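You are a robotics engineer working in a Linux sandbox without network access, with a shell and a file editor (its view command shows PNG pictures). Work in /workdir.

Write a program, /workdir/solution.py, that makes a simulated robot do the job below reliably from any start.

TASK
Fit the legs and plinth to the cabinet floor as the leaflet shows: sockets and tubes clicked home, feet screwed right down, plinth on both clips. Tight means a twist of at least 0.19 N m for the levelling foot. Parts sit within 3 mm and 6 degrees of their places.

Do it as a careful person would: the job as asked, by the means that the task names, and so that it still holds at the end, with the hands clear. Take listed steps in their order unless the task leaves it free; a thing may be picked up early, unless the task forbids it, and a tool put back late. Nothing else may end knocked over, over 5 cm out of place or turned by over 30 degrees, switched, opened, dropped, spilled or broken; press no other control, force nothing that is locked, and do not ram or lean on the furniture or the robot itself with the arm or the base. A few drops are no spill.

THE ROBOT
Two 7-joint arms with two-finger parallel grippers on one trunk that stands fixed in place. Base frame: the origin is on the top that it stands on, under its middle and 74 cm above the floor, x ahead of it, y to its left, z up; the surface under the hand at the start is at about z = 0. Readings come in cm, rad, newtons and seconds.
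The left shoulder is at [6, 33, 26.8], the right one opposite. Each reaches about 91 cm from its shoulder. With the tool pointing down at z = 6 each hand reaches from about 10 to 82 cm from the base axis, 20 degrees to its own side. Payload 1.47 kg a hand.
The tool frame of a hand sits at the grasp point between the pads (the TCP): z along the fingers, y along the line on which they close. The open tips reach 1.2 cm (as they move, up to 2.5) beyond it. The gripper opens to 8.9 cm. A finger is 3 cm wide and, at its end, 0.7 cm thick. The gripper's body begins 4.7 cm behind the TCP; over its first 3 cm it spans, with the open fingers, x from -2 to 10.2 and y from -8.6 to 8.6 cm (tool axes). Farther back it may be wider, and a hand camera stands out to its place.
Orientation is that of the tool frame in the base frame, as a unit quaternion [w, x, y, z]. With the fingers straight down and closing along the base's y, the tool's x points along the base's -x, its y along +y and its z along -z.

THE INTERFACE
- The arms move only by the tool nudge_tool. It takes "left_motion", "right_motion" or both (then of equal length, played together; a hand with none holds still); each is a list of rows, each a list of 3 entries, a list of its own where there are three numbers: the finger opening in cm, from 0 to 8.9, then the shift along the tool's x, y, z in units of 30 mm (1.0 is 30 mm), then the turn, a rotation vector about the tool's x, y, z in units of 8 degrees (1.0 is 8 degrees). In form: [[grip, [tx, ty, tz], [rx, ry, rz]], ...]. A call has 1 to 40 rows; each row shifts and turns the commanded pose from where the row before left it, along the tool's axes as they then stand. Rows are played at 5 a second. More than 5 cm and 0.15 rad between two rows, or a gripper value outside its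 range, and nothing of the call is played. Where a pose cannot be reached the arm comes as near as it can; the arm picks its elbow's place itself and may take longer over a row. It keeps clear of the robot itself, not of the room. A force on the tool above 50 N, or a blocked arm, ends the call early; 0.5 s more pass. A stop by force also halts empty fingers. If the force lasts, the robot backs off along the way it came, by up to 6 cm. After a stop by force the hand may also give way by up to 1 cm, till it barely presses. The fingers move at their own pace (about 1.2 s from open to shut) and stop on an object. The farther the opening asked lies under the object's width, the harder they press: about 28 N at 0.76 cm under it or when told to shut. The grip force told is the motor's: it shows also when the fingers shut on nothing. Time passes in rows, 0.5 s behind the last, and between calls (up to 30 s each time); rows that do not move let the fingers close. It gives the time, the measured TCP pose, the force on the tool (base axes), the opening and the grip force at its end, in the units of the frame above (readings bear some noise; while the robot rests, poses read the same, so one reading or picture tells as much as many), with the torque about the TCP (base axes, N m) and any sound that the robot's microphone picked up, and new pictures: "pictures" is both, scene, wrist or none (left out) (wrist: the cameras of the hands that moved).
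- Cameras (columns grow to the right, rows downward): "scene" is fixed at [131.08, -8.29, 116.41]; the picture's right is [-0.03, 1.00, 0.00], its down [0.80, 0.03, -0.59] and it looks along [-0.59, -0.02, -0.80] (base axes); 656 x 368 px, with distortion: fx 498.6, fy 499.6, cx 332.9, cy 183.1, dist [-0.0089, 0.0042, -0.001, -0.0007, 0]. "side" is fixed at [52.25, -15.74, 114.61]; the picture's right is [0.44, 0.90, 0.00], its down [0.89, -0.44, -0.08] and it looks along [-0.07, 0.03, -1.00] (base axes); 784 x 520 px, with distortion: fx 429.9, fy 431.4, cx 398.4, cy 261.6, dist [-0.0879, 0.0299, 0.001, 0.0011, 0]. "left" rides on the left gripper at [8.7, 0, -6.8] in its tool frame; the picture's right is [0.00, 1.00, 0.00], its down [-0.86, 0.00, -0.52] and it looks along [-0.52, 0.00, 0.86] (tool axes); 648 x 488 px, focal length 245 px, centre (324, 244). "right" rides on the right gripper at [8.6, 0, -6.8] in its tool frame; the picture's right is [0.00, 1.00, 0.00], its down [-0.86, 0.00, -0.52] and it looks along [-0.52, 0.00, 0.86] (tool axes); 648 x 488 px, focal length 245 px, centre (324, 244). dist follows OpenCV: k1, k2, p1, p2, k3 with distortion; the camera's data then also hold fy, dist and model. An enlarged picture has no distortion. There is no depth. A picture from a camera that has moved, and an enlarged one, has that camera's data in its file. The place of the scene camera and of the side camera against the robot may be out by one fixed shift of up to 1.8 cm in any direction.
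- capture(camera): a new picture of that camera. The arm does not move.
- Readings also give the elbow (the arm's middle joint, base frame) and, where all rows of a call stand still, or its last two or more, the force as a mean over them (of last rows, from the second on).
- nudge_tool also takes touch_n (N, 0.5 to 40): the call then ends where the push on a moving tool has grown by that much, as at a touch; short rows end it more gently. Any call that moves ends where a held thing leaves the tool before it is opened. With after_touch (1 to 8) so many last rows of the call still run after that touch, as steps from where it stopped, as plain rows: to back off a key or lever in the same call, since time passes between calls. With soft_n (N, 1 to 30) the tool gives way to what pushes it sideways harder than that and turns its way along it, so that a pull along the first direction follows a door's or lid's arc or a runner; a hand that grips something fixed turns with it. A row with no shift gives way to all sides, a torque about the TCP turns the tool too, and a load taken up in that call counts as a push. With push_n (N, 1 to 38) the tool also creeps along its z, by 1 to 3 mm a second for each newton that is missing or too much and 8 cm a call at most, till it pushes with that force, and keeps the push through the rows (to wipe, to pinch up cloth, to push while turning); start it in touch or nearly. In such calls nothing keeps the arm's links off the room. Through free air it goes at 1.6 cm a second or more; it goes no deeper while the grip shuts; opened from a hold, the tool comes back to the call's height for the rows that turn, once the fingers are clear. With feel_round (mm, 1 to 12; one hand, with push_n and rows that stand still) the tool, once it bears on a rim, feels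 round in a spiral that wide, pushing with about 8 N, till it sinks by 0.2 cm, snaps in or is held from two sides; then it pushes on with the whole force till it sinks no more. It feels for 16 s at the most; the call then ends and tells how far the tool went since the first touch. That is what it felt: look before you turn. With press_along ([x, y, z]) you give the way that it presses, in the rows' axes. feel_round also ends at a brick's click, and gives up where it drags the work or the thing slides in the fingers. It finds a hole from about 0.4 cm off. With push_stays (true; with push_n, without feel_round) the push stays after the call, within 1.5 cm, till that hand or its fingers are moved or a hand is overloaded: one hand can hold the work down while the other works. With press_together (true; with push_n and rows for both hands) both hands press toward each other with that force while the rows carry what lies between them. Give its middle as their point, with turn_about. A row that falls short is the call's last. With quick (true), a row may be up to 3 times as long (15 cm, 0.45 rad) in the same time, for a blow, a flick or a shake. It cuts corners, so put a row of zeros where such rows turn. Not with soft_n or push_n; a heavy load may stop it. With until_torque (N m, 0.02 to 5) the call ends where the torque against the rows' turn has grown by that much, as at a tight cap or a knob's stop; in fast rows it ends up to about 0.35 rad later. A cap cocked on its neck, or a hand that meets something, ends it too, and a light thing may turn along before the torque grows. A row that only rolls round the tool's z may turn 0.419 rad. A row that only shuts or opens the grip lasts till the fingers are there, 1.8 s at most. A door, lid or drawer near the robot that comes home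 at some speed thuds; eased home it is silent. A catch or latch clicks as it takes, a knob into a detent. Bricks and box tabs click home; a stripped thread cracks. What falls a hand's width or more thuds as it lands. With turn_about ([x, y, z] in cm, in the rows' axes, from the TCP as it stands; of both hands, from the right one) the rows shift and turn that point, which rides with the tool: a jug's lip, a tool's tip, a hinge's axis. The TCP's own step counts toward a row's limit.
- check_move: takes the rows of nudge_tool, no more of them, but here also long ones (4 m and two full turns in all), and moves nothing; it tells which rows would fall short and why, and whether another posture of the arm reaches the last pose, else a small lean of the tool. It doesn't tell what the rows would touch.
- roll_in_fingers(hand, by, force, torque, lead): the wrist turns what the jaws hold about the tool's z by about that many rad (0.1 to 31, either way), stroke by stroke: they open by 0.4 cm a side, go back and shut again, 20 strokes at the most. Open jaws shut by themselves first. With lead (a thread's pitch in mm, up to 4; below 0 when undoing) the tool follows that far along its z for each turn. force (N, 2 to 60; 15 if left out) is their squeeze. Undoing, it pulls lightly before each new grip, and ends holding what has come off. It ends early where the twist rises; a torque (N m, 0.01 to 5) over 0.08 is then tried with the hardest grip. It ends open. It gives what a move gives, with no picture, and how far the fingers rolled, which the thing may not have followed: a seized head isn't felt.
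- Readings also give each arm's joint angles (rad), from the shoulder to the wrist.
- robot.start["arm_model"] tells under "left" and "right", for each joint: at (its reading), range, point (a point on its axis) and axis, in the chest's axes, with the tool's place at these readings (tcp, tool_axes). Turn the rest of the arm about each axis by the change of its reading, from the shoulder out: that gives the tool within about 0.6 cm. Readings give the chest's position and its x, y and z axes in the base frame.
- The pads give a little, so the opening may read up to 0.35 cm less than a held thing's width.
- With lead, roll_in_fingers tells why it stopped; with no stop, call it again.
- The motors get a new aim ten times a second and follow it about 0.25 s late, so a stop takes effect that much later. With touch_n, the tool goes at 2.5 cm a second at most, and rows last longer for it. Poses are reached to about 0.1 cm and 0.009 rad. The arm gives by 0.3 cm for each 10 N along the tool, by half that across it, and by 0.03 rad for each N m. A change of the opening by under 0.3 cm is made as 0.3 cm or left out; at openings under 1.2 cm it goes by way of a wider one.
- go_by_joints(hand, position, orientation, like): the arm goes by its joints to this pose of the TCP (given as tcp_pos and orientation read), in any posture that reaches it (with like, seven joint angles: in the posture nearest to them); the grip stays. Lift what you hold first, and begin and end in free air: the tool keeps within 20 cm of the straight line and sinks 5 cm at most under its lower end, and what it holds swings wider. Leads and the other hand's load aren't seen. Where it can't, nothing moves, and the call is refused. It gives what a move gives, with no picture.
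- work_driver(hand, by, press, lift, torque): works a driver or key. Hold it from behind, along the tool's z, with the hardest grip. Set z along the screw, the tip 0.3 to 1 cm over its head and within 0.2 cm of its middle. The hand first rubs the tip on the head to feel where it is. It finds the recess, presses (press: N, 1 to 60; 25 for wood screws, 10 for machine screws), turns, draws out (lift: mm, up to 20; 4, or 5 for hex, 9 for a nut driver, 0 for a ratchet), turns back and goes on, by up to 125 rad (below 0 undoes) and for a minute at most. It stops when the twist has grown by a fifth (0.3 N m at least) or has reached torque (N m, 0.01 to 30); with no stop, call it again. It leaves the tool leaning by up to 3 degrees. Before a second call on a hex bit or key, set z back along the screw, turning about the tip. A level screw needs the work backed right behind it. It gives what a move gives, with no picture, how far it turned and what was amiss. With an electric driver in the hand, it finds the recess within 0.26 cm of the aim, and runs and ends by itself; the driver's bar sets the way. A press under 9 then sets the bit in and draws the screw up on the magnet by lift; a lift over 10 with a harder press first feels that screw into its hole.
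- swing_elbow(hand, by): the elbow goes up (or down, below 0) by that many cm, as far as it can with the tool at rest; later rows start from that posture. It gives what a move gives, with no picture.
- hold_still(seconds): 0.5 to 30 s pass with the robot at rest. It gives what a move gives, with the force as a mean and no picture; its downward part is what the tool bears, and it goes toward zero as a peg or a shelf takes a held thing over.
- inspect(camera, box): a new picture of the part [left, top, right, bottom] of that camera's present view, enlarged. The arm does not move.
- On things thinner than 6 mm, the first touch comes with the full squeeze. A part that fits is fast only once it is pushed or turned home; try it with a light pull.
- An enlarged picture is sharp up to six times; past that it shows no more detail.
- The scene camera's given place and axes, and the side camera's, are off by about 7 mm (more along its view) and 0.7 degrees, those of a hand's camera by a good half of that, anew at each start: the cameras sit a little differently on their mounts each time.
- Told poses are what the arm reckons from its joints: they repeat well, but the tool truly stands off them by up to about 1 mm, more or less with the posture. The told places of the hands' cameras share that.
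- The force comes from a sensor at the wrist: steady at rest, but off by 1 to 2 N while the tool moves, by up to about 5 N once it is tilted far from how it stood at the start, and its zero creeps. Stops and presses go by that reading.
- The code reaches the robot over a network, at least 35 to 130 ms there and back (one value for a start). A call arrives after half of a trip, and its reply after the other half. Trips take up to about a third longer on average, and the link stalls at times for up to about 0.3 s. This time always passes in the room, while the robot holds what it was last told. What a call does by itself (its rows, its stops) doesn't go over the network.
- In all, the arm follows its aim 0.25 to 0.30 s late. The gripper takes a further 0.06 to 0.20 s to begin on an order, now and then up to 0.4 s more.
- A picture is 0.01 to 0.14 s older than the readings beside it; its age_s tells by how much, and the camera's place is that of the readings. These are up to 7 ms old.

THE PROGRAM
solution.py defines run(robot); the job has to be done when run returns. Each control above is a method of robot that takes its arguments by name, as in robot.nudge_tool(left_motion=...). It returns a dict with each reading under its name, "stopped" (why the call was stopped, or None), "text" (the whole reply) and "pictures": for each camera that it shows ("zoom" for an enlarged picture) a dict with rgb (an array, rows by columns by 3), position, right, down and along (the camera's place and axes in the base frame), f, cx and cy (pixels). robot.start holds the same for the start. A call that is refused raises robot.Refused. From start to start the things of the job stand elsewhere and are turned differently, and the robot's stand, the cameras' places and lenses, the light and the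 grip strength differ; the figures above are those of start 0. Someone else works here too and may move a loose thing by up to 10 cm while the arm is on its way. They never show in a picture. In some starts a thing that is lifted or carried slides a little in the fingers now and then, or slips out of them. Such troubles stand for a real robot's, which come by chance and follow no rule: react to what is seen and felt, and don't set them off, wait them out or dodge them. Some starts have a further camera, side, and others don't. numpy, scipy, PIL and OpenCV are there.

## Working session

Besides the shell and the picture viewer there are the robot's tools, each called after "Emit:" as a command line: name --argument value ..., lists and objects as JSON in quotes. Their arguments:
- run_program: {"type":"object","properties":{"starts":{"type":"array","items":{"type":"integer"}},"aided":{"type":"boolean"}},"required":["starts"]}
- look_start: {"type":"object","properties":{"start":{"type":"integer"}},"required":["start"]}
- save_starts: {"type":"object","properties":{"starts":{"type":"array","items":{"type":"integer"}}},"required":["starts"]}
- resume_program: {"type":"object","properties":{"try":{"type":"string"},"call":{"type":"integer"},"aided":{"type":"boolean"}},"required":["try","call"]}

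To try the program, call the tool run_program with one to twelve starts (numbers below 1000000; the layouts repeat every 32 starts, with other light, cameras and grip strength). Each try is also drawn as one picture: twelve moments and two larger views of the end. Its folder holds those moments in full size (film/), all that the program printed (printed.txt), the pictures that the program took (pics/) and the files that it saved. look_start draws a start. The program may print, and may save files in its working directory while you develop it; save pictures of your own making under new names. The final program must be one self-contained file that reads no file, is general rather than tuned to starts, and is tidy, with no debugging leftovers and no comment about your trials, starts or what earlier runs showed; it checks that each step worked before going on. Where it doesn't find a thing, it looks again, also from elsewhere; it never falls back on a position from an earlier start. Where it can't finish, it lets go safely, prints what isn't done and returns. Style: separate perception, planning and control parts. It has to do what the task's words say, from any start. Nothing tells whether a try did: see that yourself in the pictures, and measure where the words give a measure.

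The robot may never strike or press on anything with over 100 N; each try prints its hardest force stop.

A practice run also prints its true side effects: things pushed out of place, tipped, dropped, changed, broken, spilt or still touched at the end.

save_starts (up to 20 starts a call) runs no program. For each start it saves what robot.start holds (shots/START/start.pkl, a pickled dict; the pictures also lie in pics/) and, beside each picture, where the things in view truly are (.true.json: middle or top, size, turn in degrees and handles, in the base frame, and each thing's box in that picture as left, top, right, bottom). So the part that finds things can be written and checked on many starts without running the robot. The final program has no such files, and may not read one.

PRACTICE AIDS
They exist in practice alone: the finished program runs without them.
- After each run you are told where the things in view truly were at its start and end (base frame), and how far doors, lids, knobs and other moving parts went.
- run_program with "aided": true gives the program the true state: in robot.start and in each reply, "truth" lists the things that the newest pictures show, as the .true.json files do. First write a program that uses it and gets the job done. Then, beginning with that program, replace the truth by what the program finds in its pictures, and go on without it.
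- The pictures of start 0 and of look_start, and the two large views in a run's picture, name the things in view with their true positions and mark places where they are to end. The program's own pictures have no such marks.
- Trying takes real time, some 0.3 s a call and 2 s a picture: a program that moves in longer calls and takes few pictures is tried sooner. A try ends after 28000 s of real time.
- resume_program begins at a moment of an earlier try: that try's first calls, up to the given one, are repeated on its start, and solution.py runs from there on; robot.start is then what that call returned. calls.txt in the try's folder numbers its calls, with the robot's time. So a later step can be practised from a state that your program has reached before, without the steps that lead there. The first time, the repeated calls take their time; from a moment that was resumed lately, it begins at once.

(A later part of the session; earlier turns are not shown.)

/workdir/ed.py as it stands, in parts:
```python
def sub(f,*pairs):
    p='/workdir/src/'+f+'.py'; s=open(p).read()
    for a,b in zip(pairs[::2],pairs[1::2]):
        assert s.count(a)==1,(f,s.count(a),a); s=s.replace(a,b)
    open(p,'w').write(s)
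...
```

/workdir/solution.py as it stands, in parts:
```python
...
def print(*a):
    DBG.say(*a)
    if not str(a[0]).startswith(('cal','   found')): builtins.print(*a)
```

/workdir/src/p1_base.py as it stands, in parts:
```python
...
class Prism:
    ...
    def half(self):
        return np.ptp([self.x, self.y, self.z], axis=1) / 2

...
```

```bash
cd /workdir && grep -n "def click_home" -A 45 src/p4b.py && cat tmp/drop.txt tmp/flip.txt; ls tmp/hook* ; wc -l src/*.py
```

```text
544:    def click_home(self, thing):
545-        """Press on a socket's or tube's rim with the fingertips until it snaps in."""
546-        wall = thing.shape.pieces[0]
547-        arm, tool = self.go_over(thing, round(wall.half[0] + wall.bore - 0.8, 1))
548-        arm.clicks = 0
549-        on_rim = arm.move(raised(tool, -1.6), step=0.3, touch=4) and arm.is_at(raised(tool, -1.0), 0.6)
550-        if on_rim:
551-            arm.press_until_click()
552-        arm.move(raised(tool, 2.0))
553-        if on_rim and not arm.clicks and thing.shape is TUBE:
554-            thing.pose = end_for_end(thing)
555-            self.reject(thing, "does not click this way up", lost=False)
556-        if not arm.clicks:
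557-            self.reject(thing, "did not click")
558-
559-    def screw_down(self, foot):
560-        """Run the foot down its thread in long strokes, then tighten it."""
561-        width, seat = 2 * FOOT.pieces[0].half[0], SEATS[FOOT]
562-        arm, tool = self.go_over(foot, width + 1.0)
563-        arm.move(raised(tool, -2.4), step=0.5, touch=6)
564-        to_turn = 2 * np.pi * ((foot.pose[2, 3] - seat.home) / THREAD_PITCH - 0.45)
565-        while to_turn > 0.1:
566-            way = arm.kinematics.signs[6]
567-            arm.set_gap(width + 1.0)
568-            arm.roll(-2.7 - way * arm.joints[6])
569-            arm.settle(pose([*tool[:2, 3], arm.tool[2, 3]]) @ turn(Z, heading(arm.tool) + np.pi) @ DOWN)
570-            arm.set_gap(width - 1.0)
571-            if arm.gap < width - 0.7:
572-                arm.set_gap(width + 1.0)
573-                arm.move(raised(tool, 2.0))
574-                self.reject(foot, "is not on its tube")
575-            stopped = arm.roll(min(to_turn, 5.4), push_n=4, until_torque=0.2)["stopped"]
576-            DBG.say(" stroke", (arm.tool - tool)[:3, 3].round(2), arm.joints[6], arm.readings[arm.hand + "_torque"], arm.readings[arm.hand + "_contact_force"], stopped)  #DBG
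577-            to_turn = 0 if stopped else to_turn - 5.4
578-        foot.pose[2, 3] = seat.home
579-        arm.set_gap(width + 1.0)
580-        arm.roll(-1.5 - arm.kinematics.signs[6] * arm.joints[6])
581-        reply = arm.call("roll_in_fingers", hand=arm.hand, by=25, force=20, torque=TIGHT, lead=10 * THREAD_PITCH)
582-        DBG.say(" roll", (arm.tool - tool)[:3, 3].round(2), reply["stopped"], reply["text"][-45:])  #DBG
583-        arm.asked_gap = float(width + 1.2)
584-        arm.move(raised(arm.tool, 5.0))
585-        if "torque asked" not in (reply["stopped"] or ""):
586-            raise Setback("the foot did not come tight")
587-
588-    def measure(self, thing):
589-        """Look closely at a part in its seat and note just where it sits; tells whether it was seen there."""
0
0
tmp/hook_gap.py
    58 src/dbg.py
    36 src/e1.py
    38 src/e2.py
    24 src/e3.py
    31 src/e4.py
    39 src/e5.py
    47 src/e6.py
    34 src/kin0.py
    45 src/kin1.py
    53 src/lib0.py
   397 src/p1_base.py
   170 src/p2a.py
   175 src/p2b.py
   162 src/p2c.py
   194 src/p3a.py
   223 src/p3b.py
   173 src/p4a.py
   776 src/p4b.py
  2675 total
```

```bash
cd /workdir && grep -n "^SOCKET\|^TUBE\|^FOOT\|^CLIP\|^PLINTH" -A 3 src/p1_base.py | head -50; python3 - <<'E'
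from ed import *
sub('p4b',"round(wall.half[0] + wall.bore - 0.8, 1)","round(wall.bore + 0.8, 1)")
E
python3 build.py final && python3 tmp/lint.py; python3 -c "
import solution as s
for sh in (s.SOCKET,s.TUBE):
    w=sh.pieces[0]; print(w.half,w.bore, round(w.bore+0.8,1))
"; wc -l solution.py
```

```text
276:TUBE_WIDTH = 3.11
277-PIN_OUT, EYE_OUT = 4.25, 1.89     # from the leg's axis to the clip's pin, and on to the plinth's middle
278-
279:SOCKET = Shape(
280-    "socket", (cylinder(2.04, 1.5, 4.1, bore=1.62, chamfer=0.18), block(4.95, 4.95, 0.95, 1.5),
281-               *(cylinder(0.4, 0, 0.95, tuple(at)) for at in PEGS)),
282-    "dark", (Hold(0, 3.1, 1.3), Hold(0, 3.5, 0.9), Hold(0, 3.7, 0.5), Hold(0, 3.1, 0.6, 0.8, (30, 90)),
--
285:TUBE = Shape(
286-    "tube", (cylinder(TUBE_WIDTH / 2, 0, 10.4, bore=1.21, chamfer=0.155, taper=0.14),),
287-    "dark", tuple(Hold(0, height, depth) for depth in (1.4, 0.6, 0.3, -0.2) for height in (6, 7.3, 8.6, 4.4, 3, 1.6)),
288-    symmetry=0, rests=(UPRIGHT, (90, 0)))
289:CLIP = Shape(
290-    "clip", (cylinder(2.07, 0, 1.57, bore=1.66), Prism((-0.58, 0.58), (1.9, 4.82), (0, 1.5)),
291-             cylinder(0.4, 1.5, 3.45, (0, PIN_OUT))),
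292-    "grey dull", (*(Hold(1, 1.0, depth, aside) for depth in (0.8, 0.4) for aside in (-0.8, 0.8)),
--
298:FOOT = Shape(
299-    "foot", (cylinder(2.79, 4.3, 4.9), cylinder(1.68, 1.54, 3.2), cylinder(1.12, 0, 1.54),
300-             cylinder(2.78, 3.2, 4.3, taper=1.1)),
301-    "dark", (Hold(0, 4.6, 1.2), Hold(0, 4.6, 0.6), Hold(1, 2.0, 0.45, 0.9), Hold(1, 2.0, 0.45, -0.9)),
--
303:PLINTH = Shape(
304-    "plinth", (block(29.8, 1.6, 0, 14.2), *(cylinder(0.85, 5, 6, (x, -EYE_OUT), bore=0.47) for x in (-10, 10))),
305-    "white", (Hold(0, 10.1, 2.0), Hold(0, 11.8, 1.8, pitches=(-30, 30))), band=(13.2, 14.2))
306-SMALL = (SOCKET, TUBE, CLIP, FOOT)
2228 lines
defined once only ['run']
undefined set()
attr never read []
triple blank []
[2.04 2.04 1.3 ] 1.62 2.4
[1.555 1.555 5.2  ] 1.21 2.0
2228 solution.py
```

```bash
cd /workdir && sed -n 1,560p solution.py
```

```text
"""Fit four legs and a plinth to a cabinet floor with a two-armed robot.

The file has four parts: the shapes of the things, perception, planning and control.
Lengths are in cm, angles in rad; a pose is a 4 x 4 matrix in the base frame.
"""
import itertools
from collections import Counter
from contextlib import suppress
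from dataclasses import dataclass, field
from functools import cached_property, lru_cache

import cv2
import numpy as np
from scipy import ndimage
from scipy.optimize import least_squares
from scipy.sparse.csgraph import dijkstra
from scipy.spatial.transform import Rotation

# ======================================================================================
# Geometry and the shapes of the things
# ======================================================================================

X, Y, Z = np.eye(3)
HANDS = ("left", "right")
rad = np.radians


class Setback(Exception):
    """A step did not work out; the message says what was seen or felt."""


class Refusal(Setback):
    """A move cannot be made, though nothing was touched."""


class DeadEnd(Setback):
    """Trying again will not help."""


def unit(v):
    return v / (np.linalg.norm(v, axis=-1, keepdims=True) + 1e-12)


def pose(position=(0, 0, 0), rotation=np.eye(3)):
    position, rotation = np.asarray(position, float), np.asarray(rotation, float)
    T = np.zeros(np.broadcast_shapes(position.shape[:-1], rotation.shape[:-2]) + (4, 4))
    T[..., :3, :3], T[..., :3, 3], T[..., 3, 3] = rotation, position, 1
    return T


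def turn(axis, angle):
    """The pose (or poses, for many angles) that turns about an axis through the origin."""
    angle = np.asarray(angle, float)[..., None, None]
    K = np.cross(np.eye(3), axis)
    return pose(rotation=np.eye(3) + np.sin(angle) * K + (1 - np.cos(angle)) * (K @ K))


def inverse(T):
    Rt = np.swapaxes(T[..., :3, :3], -1, -2)
    return pose(-(Rt @ T[..., :3, 3:])[..., 0], Rt)


def apply(T, points):
    points = np.asarray(points, float)
    if points.ndim == 1:
        return T[..., :3, :3] @ points + T[..., :3, 3]
    return points @ np.swapaxes(T[..., :3, :3], -1, -2) + T[..., None, :3, 3]


def raised(T, height):
    return pose(np.multiply.outer(height, Z)) @ T


def rotation_between(A, B):
    """The rotation vector from pose A to pose B, in A's axes."""
    return Rotation.from_matrix(A[:3, :3].T @ B[:3, :3]).as_rotvec()


def distance(A, B):
    return np.linalg.norm(A[..., :3, 3] - B[..., :3, 3], axis=-1)


def lean(T):
    """The angle between a pose's z axis and the upright."""
    return np.arccos(np.clip(T[..., 2, 2], -1, 1))


def heading(T):
    return np.arctan2(T[..., 1, 0], T[..., 0, 0])


DOWN = turn(Y, np.pi)


def grid(xs, ys, zs):
    return np.stack(np.meshgrid(xs, ys, zs), axis=-1).reshape(-1, 3).astype(float)


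def spaced(low, high, spacing):
    """The middles of equal steps from low to high, each at most `spacing` long."""
    count = int(abs(high - low) / spacing) + 1
    return low + (np.arange(count) + 0.5) * (high - low) / count


@dataclass(frozen=True)
class Prism:
    """An upright box or, if round, an upright cylinder, perhaps with a bore of the given radius."""
    x: tuple
    y: tuple
    z: tuple
    round: bool = False
    bore: float = 0.0
    chamfer: float = 0.0    # by how much the bore widens at its top
    taper: float = 0.0      # by how much the outside narrows at its bottom

    @cached_property
    def centre(self):
        return np.mean([self.x, self.y, self.z], axis=1)

    @cached_property
    def half(self):
        return np.ptp([self.x, self.y, self.z], axis=1) / 2

    @cached_property
    def vertices(self):
        if self.round:
            return np.vstack([self.rim(self.half[0] / 3, self.narrowing(z))[0] + z * Z for z in self.z])
        return grid(self.x, self.y, self.z)

    def narrowing(self, z):
        return np.clip(self.z[0] + self.taper - z, 0, self.taper)

    @lru_cache(maxsize=None)
    def rim(self, spacing, inset=0.0):
        """Points round the outline at z = 0, and the outline's direction at each."""
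        half = np.maximum(self.half - inset, 0.01) * (1, 1, 0)
        if self.round:
            frames = turn(Z, spaced(0, 2 * np.pi, min(spacing / half[0], 2)))
            points, along = frames[:, :3, 0] * half[0], frames[:, :3, 1]
        else:
            sides = [(step * way + side * half * (1 - way), way) for way in (X, Y) for side in (-1, 1)
                     for step in spaced(-half @ way, half @ way, spacing)]
            points, along = np.swapaxes(sides, 0, 1)
        return points + self.centre * (1, 1, 0), along

    def surface(self, spacing, inset=0.0):
        """Points on the side walls, about `spacing` apart."""
        reach = max(self.half[2] - max(inset, 0), 0)
        heights = self.centre[2] + np.linspace(-reach, reach, int(2 * reach / spacing + 1.7))
        return np.vstack([self.rim(spacing, inset + self.narrowing(z))[0] + z * Z for z in heights])

    def edges(self, eye, spacing):
        """Points on the edges as seen from the eye, hidden ones too, and their directions."""
        (low, high), wall = self.z, self.half[0] - self.bore
        rims = [(0, low + self.taper), (0, high)] + [(self.taper, low)] * bool(self.taper)
        if self.bore:
            rims += [(wall, low), (wall, high - self.chamfer)] + [(wall - self.chamfer, high)] * bool(self.chamfer)
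        lines = [(self.rim(spacing, inset)[0] + z * Z, self.rim(spacing, inset)[1]) for inset, z in rims]
        corners = grid(self.x, self.y, [0])
        if self.round:
            sight = (eye - self.centre) * (1, 1, 0)
            aside = np.arccos(min(self.half[0] / np.linalg.norm(sight), 1))
            corners = self.centre * (1, 1, 0) + apply(turn(Z, [-aside, aside]), unit(sight) * self.half[0])
        upright = (corners[:, None] + np.outer(spaced(low + self.taper, high, spacing), Z)).reshape(-1, 3)
        return [np.vstack(column) for column in zip(*lines, (upright, 0 * upright + Z))]

    def depth(self, points, hollow=False):
        """Signed distance of points from the surface; the bore counts only if `hollow`."""
        x, y, z = np.moveaxis(np.abs(points - self.centre), -1, 0)
        if self.round:
            radius = np.sqrt(x * x + y * y)
            side = radius - self.half[0]
            if self.taper:
                side += self.narrowing(points[..., 2])
            if hollow and self.bore:
                widening = np.clip(points[..., 2] - self.z[1] + self.chamfer, 0, self.chamfer)
                side = np.maximum(side, self.bore + widening - radius)
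        else:
            side = corner_distance(x - self.half[0], y - self.half[1])
        return corner_distance(side, z - self.half[2])


def corner_distance(a, b):
    return np.where((a > 0) & (b > 0), np.sqrt(a * a + b * b), np.maximum(a, b))


def cylinder(radius, low, high, at=(0, 0), **finish):
    return Prism(*((middle - radius, middle + radius) for middle in at), (low, high), True, **finish)


def block(length, width, low, high):
    return Prism((-length / 2, length / 2), (-width / 2, width / 2), (low, high))


@dataclass(frozen=True)
class Hold:
    """A pinch across one piece of a thing, aimed at a point on that piece's axis."""
    piece: int
    height: float           # of the point
    depth: float            # from the point to the fingertips
    aside: float = 0.0      # from the point to the middle of the pads, along the tool's x
    pitches: tuple = (-180, 180)    # how far the tool may lean from the axis, in degrees


UPRIGHT = (0, 0)


@dataclass(frozen=True, eq=False)
class Shape:
    """A kind of thing. Its z axis is upright once it is fitted, with z = 0 at its lowest point."""
    name: str
    pieces: tuple
    colours: str = ""           # the shades that it may show, by name
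    holds: tuple = ()
    symmetry: int = 1           # equal turns about z; 0 for a round thing
    rests: tuple = (UPRIGHT,)   # how it can lie: leaning about x, after a turn about its z, in degrees
    tips: tuple = ()            # leans from which it tips over to a more upright rest
    band: tuple = (0.3, 11)     # the heights at which it stands out from the table
    makeshifts: tuple = ()      # holds that serve only to get it out of a corner

    @cached_property
    def vertices(self):
        return np.vstack([p.vertices for p in self.pieces])

    @cached_property
    def centre(self):
        return (self.vertices.min(axis=0) + self.vertices.max(axis=0)) / 2

    @cached_property
    def reach(self):
        return np.linalg.norm(self.vertices - self.centre, axis=1).max()

    @cached_property
    def skin(self):
        corners = [p.vertices for p in self.pieces if not p.round]
        return np.vstack(corners + [p.surface(max(1.2, self.reach / 7)) for p in self.pieces])

    def depth(self, points, hollow=False):
        """Signed distance of points (in the shape's own frame) from its surface."""
        return np.min([piece.depth(points, hollow) for piece in self.pieces], axis=0)

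    def lying(self, rest):
        """The pose in which it lies on the table in that way, its middle over the origin."""
        T = turn(X, rad(rest[0])) @ turn(Z, rad(rest[1])) @ pose(-self.centre)
        return raised(T, -apply(T, self.vertices)[:, 2].min())


@dataclass(eq=False)
class Thing:
    shape: Shape
    pose: np.ndarray

    @property
    def centre(self):
        return apply(self.pose, self.shape.centre)

    @property
    def corners(self):
        return apply(self.pose, self.shape.vertices)

    @property
    def top(self):
        """The middle of its highest face."""
        return self.corners[self.corners[:, 2] > self.corners[:, 2].max() - 0.3].mean(axis=0)

    def depth(self, points, hollow=False):
        return self.shape.depth(apply(inverse(self.pose), points), hollow)


PANEL_TOP = 1.8
STATIONS = np.array([(10, 6), (-10, 6), (10, -9), (-10, -9)], float)    # the first two face the plinth
PEGS = np.array([(1.4, 1.4), (-1.4, 1.4), (-1.4, -1.4), (1.4, -1.4)])
HOLES = np.c_[(STATIONS[:, None] + PEGS).reshape(-1, 2), np.full(16, PANEL_TOP)]
HOLE_RADIUS = 0.43
RACK_FLOOR = 0.4
TUBE_WIDTH = 3.11
PIN_OUT, EYE_OUT = 4.25, 1.89     # from the leg's axis to the clip's pin, and on to the plinth's middle

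SOCKET = Shape(
    "socket", (cylinder(2.04, 1.5, 4.1, bore=1.62, chamfer=0.18), block(4.95, 4.95, 0.95, 1.5),
               *(cylinder(0.4, 0, 0.95, tuple(at)) for at in PEGS)),
    "dark", (Hold(0, 3.1, 1.3), Hold(0, 3.5, 0.9), Hold(0, 3.7, 0.5), Hold(0, 3.1, 0.6, 0.8, (30, 90)),
             Hold(1, 1.2, 0.8)),
    symmetry=4, rests=(UPRIGHT, (100, 0), (180, 0)))
TUBE = Shape(
    "tube", (cylinder(TUBE_WIDTH / 2, 0, 10.4, bore=1.21, chamfer=0.155, taper=0.14),),
    "dark", tuple(Hold(0, height, depth) for depth in (1.4, 0.6, 0.3, -0.2) for height in (6, 7.3, 8.6, 4.4, 3, 1.6)),
    symmetry=0, rests=(UPRIGHT, (90, 0)))
CLIP = Shape(
    "clip", (cylinder(2.07, 0, 1.57, bore=1.66), Prism((-0.58, 0.58), (1.9, 4.82), (0, 1.5)),
             cylinder(0.4, 1.5, 3.45, (0, PIN_OUT))),
    "grey dull", (*(Hold(1, 1.0, depth, aside) for depth in (0.8, 0.4) for aside in (-0.8, 0.8)),
                  Hold(0, 1.3, 0.55), Hold(0, 0.8, 0.3, pitches=(60, 120)), Hold(0, 0.8, 0.3, pitches=(-120, -60)),
                  Hold(0, 0.9, 0.45, 0.8, (20, 120)), Hold(0, 0.9, 0.45, -0.8, (-120, -20))),
    rests=(UPRIGHT, (160, 0), (90, 108), (90, -108)), tips=((35, 0), (50, 0), (45, 108), (45, -108)),
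    makeshifts=tuple(Hold(2, 2.6, 0.7, aside, (-70, 70)) for aside in (-0.9, 0, 0.9)))
BY_THE_PIN = Hold(2, 2.6, 0.5, 0.8), Hold(2, 2.6, 0.1, 0.8)
FOOT = Shape(
    "foot", (cylinder(2.79, 4.3, 4.9), cylinder(1.68, 1.54, 3.2), cylinder(1.12, 0, 1.54),
             cylinder(2.78, 3.2, 4.3, taper=1.1)),
    "dark", (Hold(0, 4.6, 1.2), Hold(0, 4.6, 0.6), Hold(1, 2.0, 0.45, 0.9), Hold(1, 2.0, 0.45, -0.9)),
    symmetry=0, rests=(UPRIGHT, (68, 0), (180, 0)), tips=((90, 0),))
PLINTH = Shape(
    "plinth", (block(29.8, 1.6, 0, 14.2), *(cylinder(0.85, 5, 6, (x, -EYE_OUT), bore=0.47) for x in (-10, 10))),
    "white", (Hold(0, 10.1, 2.0), Hold(0, 11.8, 1.8, pitches=(-30, 30))), band=(13.2, 14.2))
SMALL = (SOCKET, TUBE, CLIP, FOOT)
RACK = Shape("rack", tuple(Prism((4.5 * side, 7.5 * side), (-2.4, 2.4), (0, 2.5)) for side in (-1, 1)))
PANEL = Shape("panel", (block(30, 27, 0, PANEL_TOP), block(33.4, 30.4, 0, 1.4)))
LEAFLET = Shape("leaflet", (Prism((-21, 21), (0, 1), (0, 30)), Prism((-20.6, 20.6), (1, 6), (12, 26))),
                "any", rests=((-30, 0),), band=(0.3, 5))
EASEL = Shape("top and back of the leaflet", (Prism((-23, 23), (12, 45), (0, 28.5)),))     # hands keep out of it
MAST = Shape("mast", (cylinder(5.7, 0, 5), cylinder(6.5, 5, 14), Prism((-30, 4), (-4.5, 4.5), (0, 110))))
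BEHIND = Shape("things behind the mast", (Prism((-50, -5), (-25, 0), (0, 20)),))
COLUMN = Shape("column", (cylinder(6.4, 0, 1.1), cylinder(5.2, 0, 18.5), Prism((-11, 0), (-3, 3), (0, 7))))

HOLE_GROUP = Shape("holes", tuple(cylinder(HOLE_RADIUS, -0.01, 0, tuple(at)) for at in PEGS))
LEGS = Shape("legs", tuple(cylinder(*size, tuple(at)) for at in STATIONS
                           for size in ((TUBE_WIDTH / 2, 6.6, 12.8), (2.79, 15.7, 16.3))))

# In the panel's frame: the table's front edge, the part of the table that is searched, and what lies beyond its end.
TABLE_EDGE = -20
BENCH = (-66, -26), (62, 62)
BEYOND = Shape("room", (Prism((-90, -62), (-70, 70), (0, 100)),))
UNSEEN = Shape("unseen things", (Prism((30, 120), (-90, 90), (0, 27)),))


@dataclass(frozen=True)
class Seat:
    """Heights of a part's lowest point as it is fitted."""
    mouth: float    # where it begins to enter
    rest: float     # how far it sinks without force
    home: float
    lead: float = 3.0   # how far above the mouth it is lined up

    @property
    def stroke(self):
        return self.mouth + self.lead - self.rest


SEATS = {SOCKET: Seat(1.8, 1.0, 0.9), TUBE: Seat(5.0, 2.5, 2.4), CLIP: Seat(12.8, 5.3, 5.0),
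         FOOT: Seat(12.8, 12.3, 11.4), PLINTH: Seat(3.8, 1.8, 1.8, lead=0.6)}      # in the leaflet's order
THREAD_PITCH = 0.3
TIGHT = 0.28        # N m

FULL_OPEN = 8.9


def tip_reach(gap):
    """How far the fingertips reach beyond the TCP: the fingers swing on parallel links."""
    return np.sqrt(5.5 ** 2 - (3.55 - (FULL_OPEN - gap) / 2) ** 2) - 3.0


@lru_cache(maxsize=None)
def finger_pieces(gap):
    tip, pieces = tip_reach(gap), []
    for side in (-1, 1):
        face, pad, back = side * (gap / 2 + np.array([0, 0.7, 1.35]))
        pieces += [Prism((-1.5, 1.5), (face, pad), (tip - 4.1, tip)),
                   Prism((-0.8, 0.8), (pad, back), (tip - 4.3, tip - 0.85))]
    return pieces


def knuckle_balls(gap):
    tip = tip_reach(gap)
    links = [(-0.7, 1.2, -4.7, 1.0), (0.7, 1.2, -4.7, 1.0), (0, 2.4, -6.1, 1.35), (0, 3.3, -7.8, 1.3)]
    return np.array([(x, side * (gap / 2 + y), tip + z, r) for side in (-1, 1) for x, y, z, r in links])


PALM = Prism((-2.5, 2.5), (-5.2, 5.2), (-9, -5.0))

# Balls (x, y, z, radius) that wrap the robot with some room to spare.
PALM_BALLS = np.array(
    [(x, y, -5.9, 1.3) for x in (-1.2, 1.2) for y in (-4.2, -2.1, 0, 2.1, 4.2)]
    + [(0, y, -8.2, 3.0) for y in (-2.8, 0, 2.8)]
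    + [(0, -1.8, -12, 3.7), (0, 1.8, -12, 3.7), (0, 0, -16.5, 5.0), (-4, 0, -10, 2.8),
       (4.6, 0, -11.6, 1.8), (6.8, 0, -10, 1.8), (9.3, 0, -8, 2.9)])
UPPER_ARM_BALLS = np.array([(0, 0, 0, 6.5), (0, 7, 0, 5.4), (0, 7, 5, 5.4), (0, 7, 10, 5.4),
                            (0, 0, 8, 5.8), (0, 0, 11, 5.8), (0, 0, 15, 5.9), (0, 0, 20, 5.9)])
FOREARM_BALLS = np.array([(0, -6.5, 0, 5.8), (0, 2.5, 0, 5.8), (-7, -6.5, 4, 5.8),
                          (-7.75, 0, 6, 6), (-7.75, 0, 14, 5.6), (-7.75, 0, 22, 5.8), (-7.75, -5, 27, 4.5)])
WRIST_BALLS = np.array([(0, -5, 0, 5.8), (0, 3.5, 0, 5.8), (-7.6, 0, -3, 6), (-7.6, 0, 3, 5.3)])


def as_balls(points):
    return np.c_[points, np.zeros(len(points))]


@lru_cache(maxsize=None)
def hand_balls(gap):
    points = np.vstack([(*p.vertices, *p.surface(1.3)) for p in finger_pieces(gap)])
    return np.vstack([as_balls(points), knuckle_balls(gap), PALM_BALLS])


def carry(T, balls):
    """Balls given in the frame T (or a stack of frames), in the base frame."""
    centres = apply(T, balls[:, :3])
    return np.concatenate([centres, np.broadcast_to(balls[:, 3:], centres.shape[:-1] + (1,))], axis=-1)


# ======================================================================================
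# Perception
# ======================================================================================

@dataclass
class Camera:
    """What has been learnt about a hand's camera."""
    told: np.ndarray                                                # its told pose in the tool frame
    error: np.ndarray = field(default_factory=pose)                 # from the told pose to the true one
    white: np.ndarray = field(default_factory=lambda: np.full(3, 210.0))


class View:
    """A picture from a hand's camera, with the place it was taken from."""

    def __init__(self, picture, camera, gap, arms):
        self.rgb, self.focal = picture["rgb"], picture["f"]
        self.middle = np.array([picture["cx"], picture["cy"]]) - 0.5
        self.told = pose(picture["position"], np.array([picture[k] for k in ("right", "down", "along")]).T)
        self.camera, self.gap, self.arms = camera, gap, arms
        self.size = np.array(self.rgb.shape[1::-1])
        self.is_wide = self.size[0] > 2 * self.focal

    @property
    def pose(self):
        return self.told @ self.camera.error

    def project(self, points):
        """Pixels and depths of points."""
        local = apply(inverse(self.pose), points)
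        depth = np.maximum(local[..., 2], 0.5)
        return local[..., :2] / depth[..., None] * self.focal + self.middle, depth

    def on_level(self, pixels, height):
        """The points at the given height that these pixels show."""
        T = self.pose
        rays = np.c_[(pixels - self.middle) / self.focal, np.ones(len(pixels))] @ T[:3, :3].T
        return T[:3, 3] + rays * (height - T[2, 3]) / np.minimum(rays[:, 2:], -1e-3)

    def colour_at(self, points):
        colours = sample(self.rgb.astype(np.float32), self.project(points)[0][None], np.nan)[0]
        return np.nanmedian(colours, axis=0) if np.isfinite(colours).any() else np.full(3, np.nan)

    @cached_property
    def features(self):
        """Brightness, greenness and blueness, the last two freed of shade and colour cast."""
        rgb = cv2.GaussianBlur(np.divide(self.rgb, self.camera.white, dtype=np.float32), (0, 0), 0.7)
        red, green, blue = np.moveaxis(np.log(cv2.GaussianBlur(rgb, (0, 0), 0.6) + 0.04), -1, 0)
        return np.dstack([rgb.mean(axis=2), green - (red + blue) / 2, blue - red])

    @cached_property
    def likeness(self):
        """For each colour of thing, how much each pixel looks like it, in percent."""
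        light, green, blue = np.moveaxis(self.features, -1, 0)
        thing = ramp(green, 0.14, 0.07)
        shades = {"any": 1, "dark": ramp(light, 0.48, 0.38), "white": ramp(light, 0.72, 0.9),
                  "grey": ramp(light, 0.25, 0.38) * ramp(blue, -0.12, -0.04)}
        shades["dull"] = shades["grey"] * ramp(light / cv2.dilate(light, np.ones((45, 45))), 0.88, 0.8)
        return {colour: (100 * thing * shade).astype(np.uint8) for colour, shade in shades.items()}

    @cached_property
    def open_sight(self):
        """1 at the pixels that the robot itself does not cover."""
        sight = np.ones(self.rgb.shape[:2], np.float32)
        tool = self.told @ inverse(self.camera.told)
        for piece in (*finger_pieces(self.gap), PALM):
            corners = piece.vertices + 0.15 * np.sign(piece.vertices - piece.centre)
            blank_hull(sight, self.project(apply(tool, corners))[0])
        balls = np.vstack([carry(tool, knuckle_balls(self.gap)), self.arms])
        pixels, depths = self.project(balls[:, :3])
        for pixel, depth, radius in zip(pixels, depths, np.maximum(balls[:, 3], 1)):
            if depth > radius:
                cv2.circle(sight, tuple(pixel.astype(int).tolist()), int(1.15 * self.focal * radius / depth), 0, -1)
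        return sight

    def shows(self, points):
        return sample(self.open_sight, self.project(points)[0][None])[0] > 0.99

    @cached_property
    def dots(self):
        """The pixels at the middles of hole-sized dark dots on a bright ground."""
        grey = cv2.GaussianBlur(self.rgb.mean(axis=2), (0, 0), 0.7)
        width = int(4 * HOLE_RADIUS * self.focal / self.pose[2, 3]) | 1
        ground = cv2.morphologyEx(grey, cv2.MORPH_CLOSE, np.ones((width, width)))
        ink = 1 - grey / (ground + 1)
        labels, found = ndimage.label((ink > 0.22) & (ground > 0.6 * np.percentile(grey, 99)))[0], []
        for number, box in enumerate(ndimage.find_objects(labels), 1):
            rows, columns = np.nonzero(labels[box] == number)
            if len(rows) > 4:
                spots = self.on_level(np.c_[columns + box[1].start, rows + box[0].start], PANEL_TOP)
                radii = 2 * np.sqrt(np.abs(np.linalg.eigvalsh(np.cov(spots[:, :2].T))))
                if np.all(np.abs(radii / HOLE_RADIUS - 1.05) < 0.45) and radii[1] < 1.45 * radii[0]:
                    weights = np.minimum(ink[box][rows, columns], 0.4) - 0.22
                    found.append(self.project(np.average(spots, axis=0, weights=weights))[0])
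        return np.reshape(found, (-1, 2))


def sample(image, pixels, outside=0.0):
    """Interpolated values of an image at a two-dimensional array of pixels."""
    return cv2.remap(image, pixels.astype(np.float32), None, cv2.INTER_LINEAR, borderValue=(outside,) * 4)


def ramp(values, zero, one):
    return np.clip((values - zero) / (one - zero), 0, 1)


def blank_hull(image, pixels):
    cv2.fillConvexPoly(image, cv2.convexHull(np.clip(np.round(pixels), -2e4, 2e4).astype(np.int32)), 0)


def match_holes(view, about=0.0):
    """The panel's pose from its pattern of holes, with the holes seen and their pixels; or None.

    The pattern is the same after half a turn: the heading nearer to `about` is taken.
    """
    spots, holes = view.on_level(view.dots, PANEL_TOP)[:, :2] @ (1, 1j), HOLES[:, :2] @ (1, 1j)
    first, second = (n.ravel() for n in np.indices((len(spots),) * 2))
    guesses = []
    for a, b in ((0, 14), (5, 11), (2, 12), (7, 9), (0, 5), (11, 14)):
        spins = (spots[second] - spots[first]) / (holes[b] - holes[a])
        fit = (np.abs(np.abs(spins) - 1) < 0.08) & (np.cos(np.angle(spins) - about) >= 0)
        guesses += zip(spins[fit], spots[first[fit]] - spins[fit] * holes[a])
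    if not guesses:
        return None
    misses = [np.abs((spin * holes + shift)[:, None] - spots) for spin, shift in guesses]
    best = np.argmin(np.minimum(np.min(misses, axis=2), 0.6).sum(axis=1))
    (spin, shift), seen = guesses[best], misses[best].min(axis=1) < 0.6
    panel = pose([shift.real, shift.imag, 0]) @ turn(Z, np.angle(spin))
    return (panel, HOLES[seen], view.dots[misses[best].argmin(axis=1)[seen]]) if seen.sum() >= 10 else None


def calibrate(camera, views, about):
    """Find the camera's true mount and its colours from views of the panel; gives the panel's pose."""
    matches = [(view, *match) for view in views if (match := match_holes(view, about))]
    if len(matches) < 4:
        raise Setback("the holes of the cabinet floor were seen from too few sides")

    def unpack(p):
        camera.error = pose(p[:3], Rotation.from_rotvec(p[3:6]).as_matrix())
        return matches[0][1] @ pose([p[6], p[7], 0]) @ turn(Z, p[8])

    def misfit(p):
        panel = unpack(p)
        misses = [(view.on_level(pixels, PANEL_TOP) - apply(panel, holes))[:, :2].ravel() * min(view.focal / 600, 1)
                  for view, _, holes, pixels in matches]
        return np.concatenate(misses + [0.08 * p[:3], 6 * p[3:6]])

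    result = least_squares(misfit, np.zeros(9), loss="soft_l1", f_scale=0.05)
    panel = unpack(result.x)
    if np.median(np.abs(result.fun)) > 0.08:
        raise Setback("the views of the cabinet floor disagree")
    middle = apply(panel, grid(np.linspace(-6, 6, 7), np.linspace(-8, 4, 7), [PANEL_TOP]))
    whites = sorted((view.colour_at(middle) for view, *_ in matches), key=np.max)
    tone = np.mean(whites[:len(whites) // 3], axis=0)       # the brightest ones may be washed out
    camera.white = tone / tone.mean() * np.median(whites)
    return panel


def face_plinth_side(panel, views):
    """Turn the panel's pose so that y points to the plinth's side, where the margin is wider."""
    margin = grid(np.linspace(-12, 12, 25), [12.0, 12.6], [PANEL_TOP])
```

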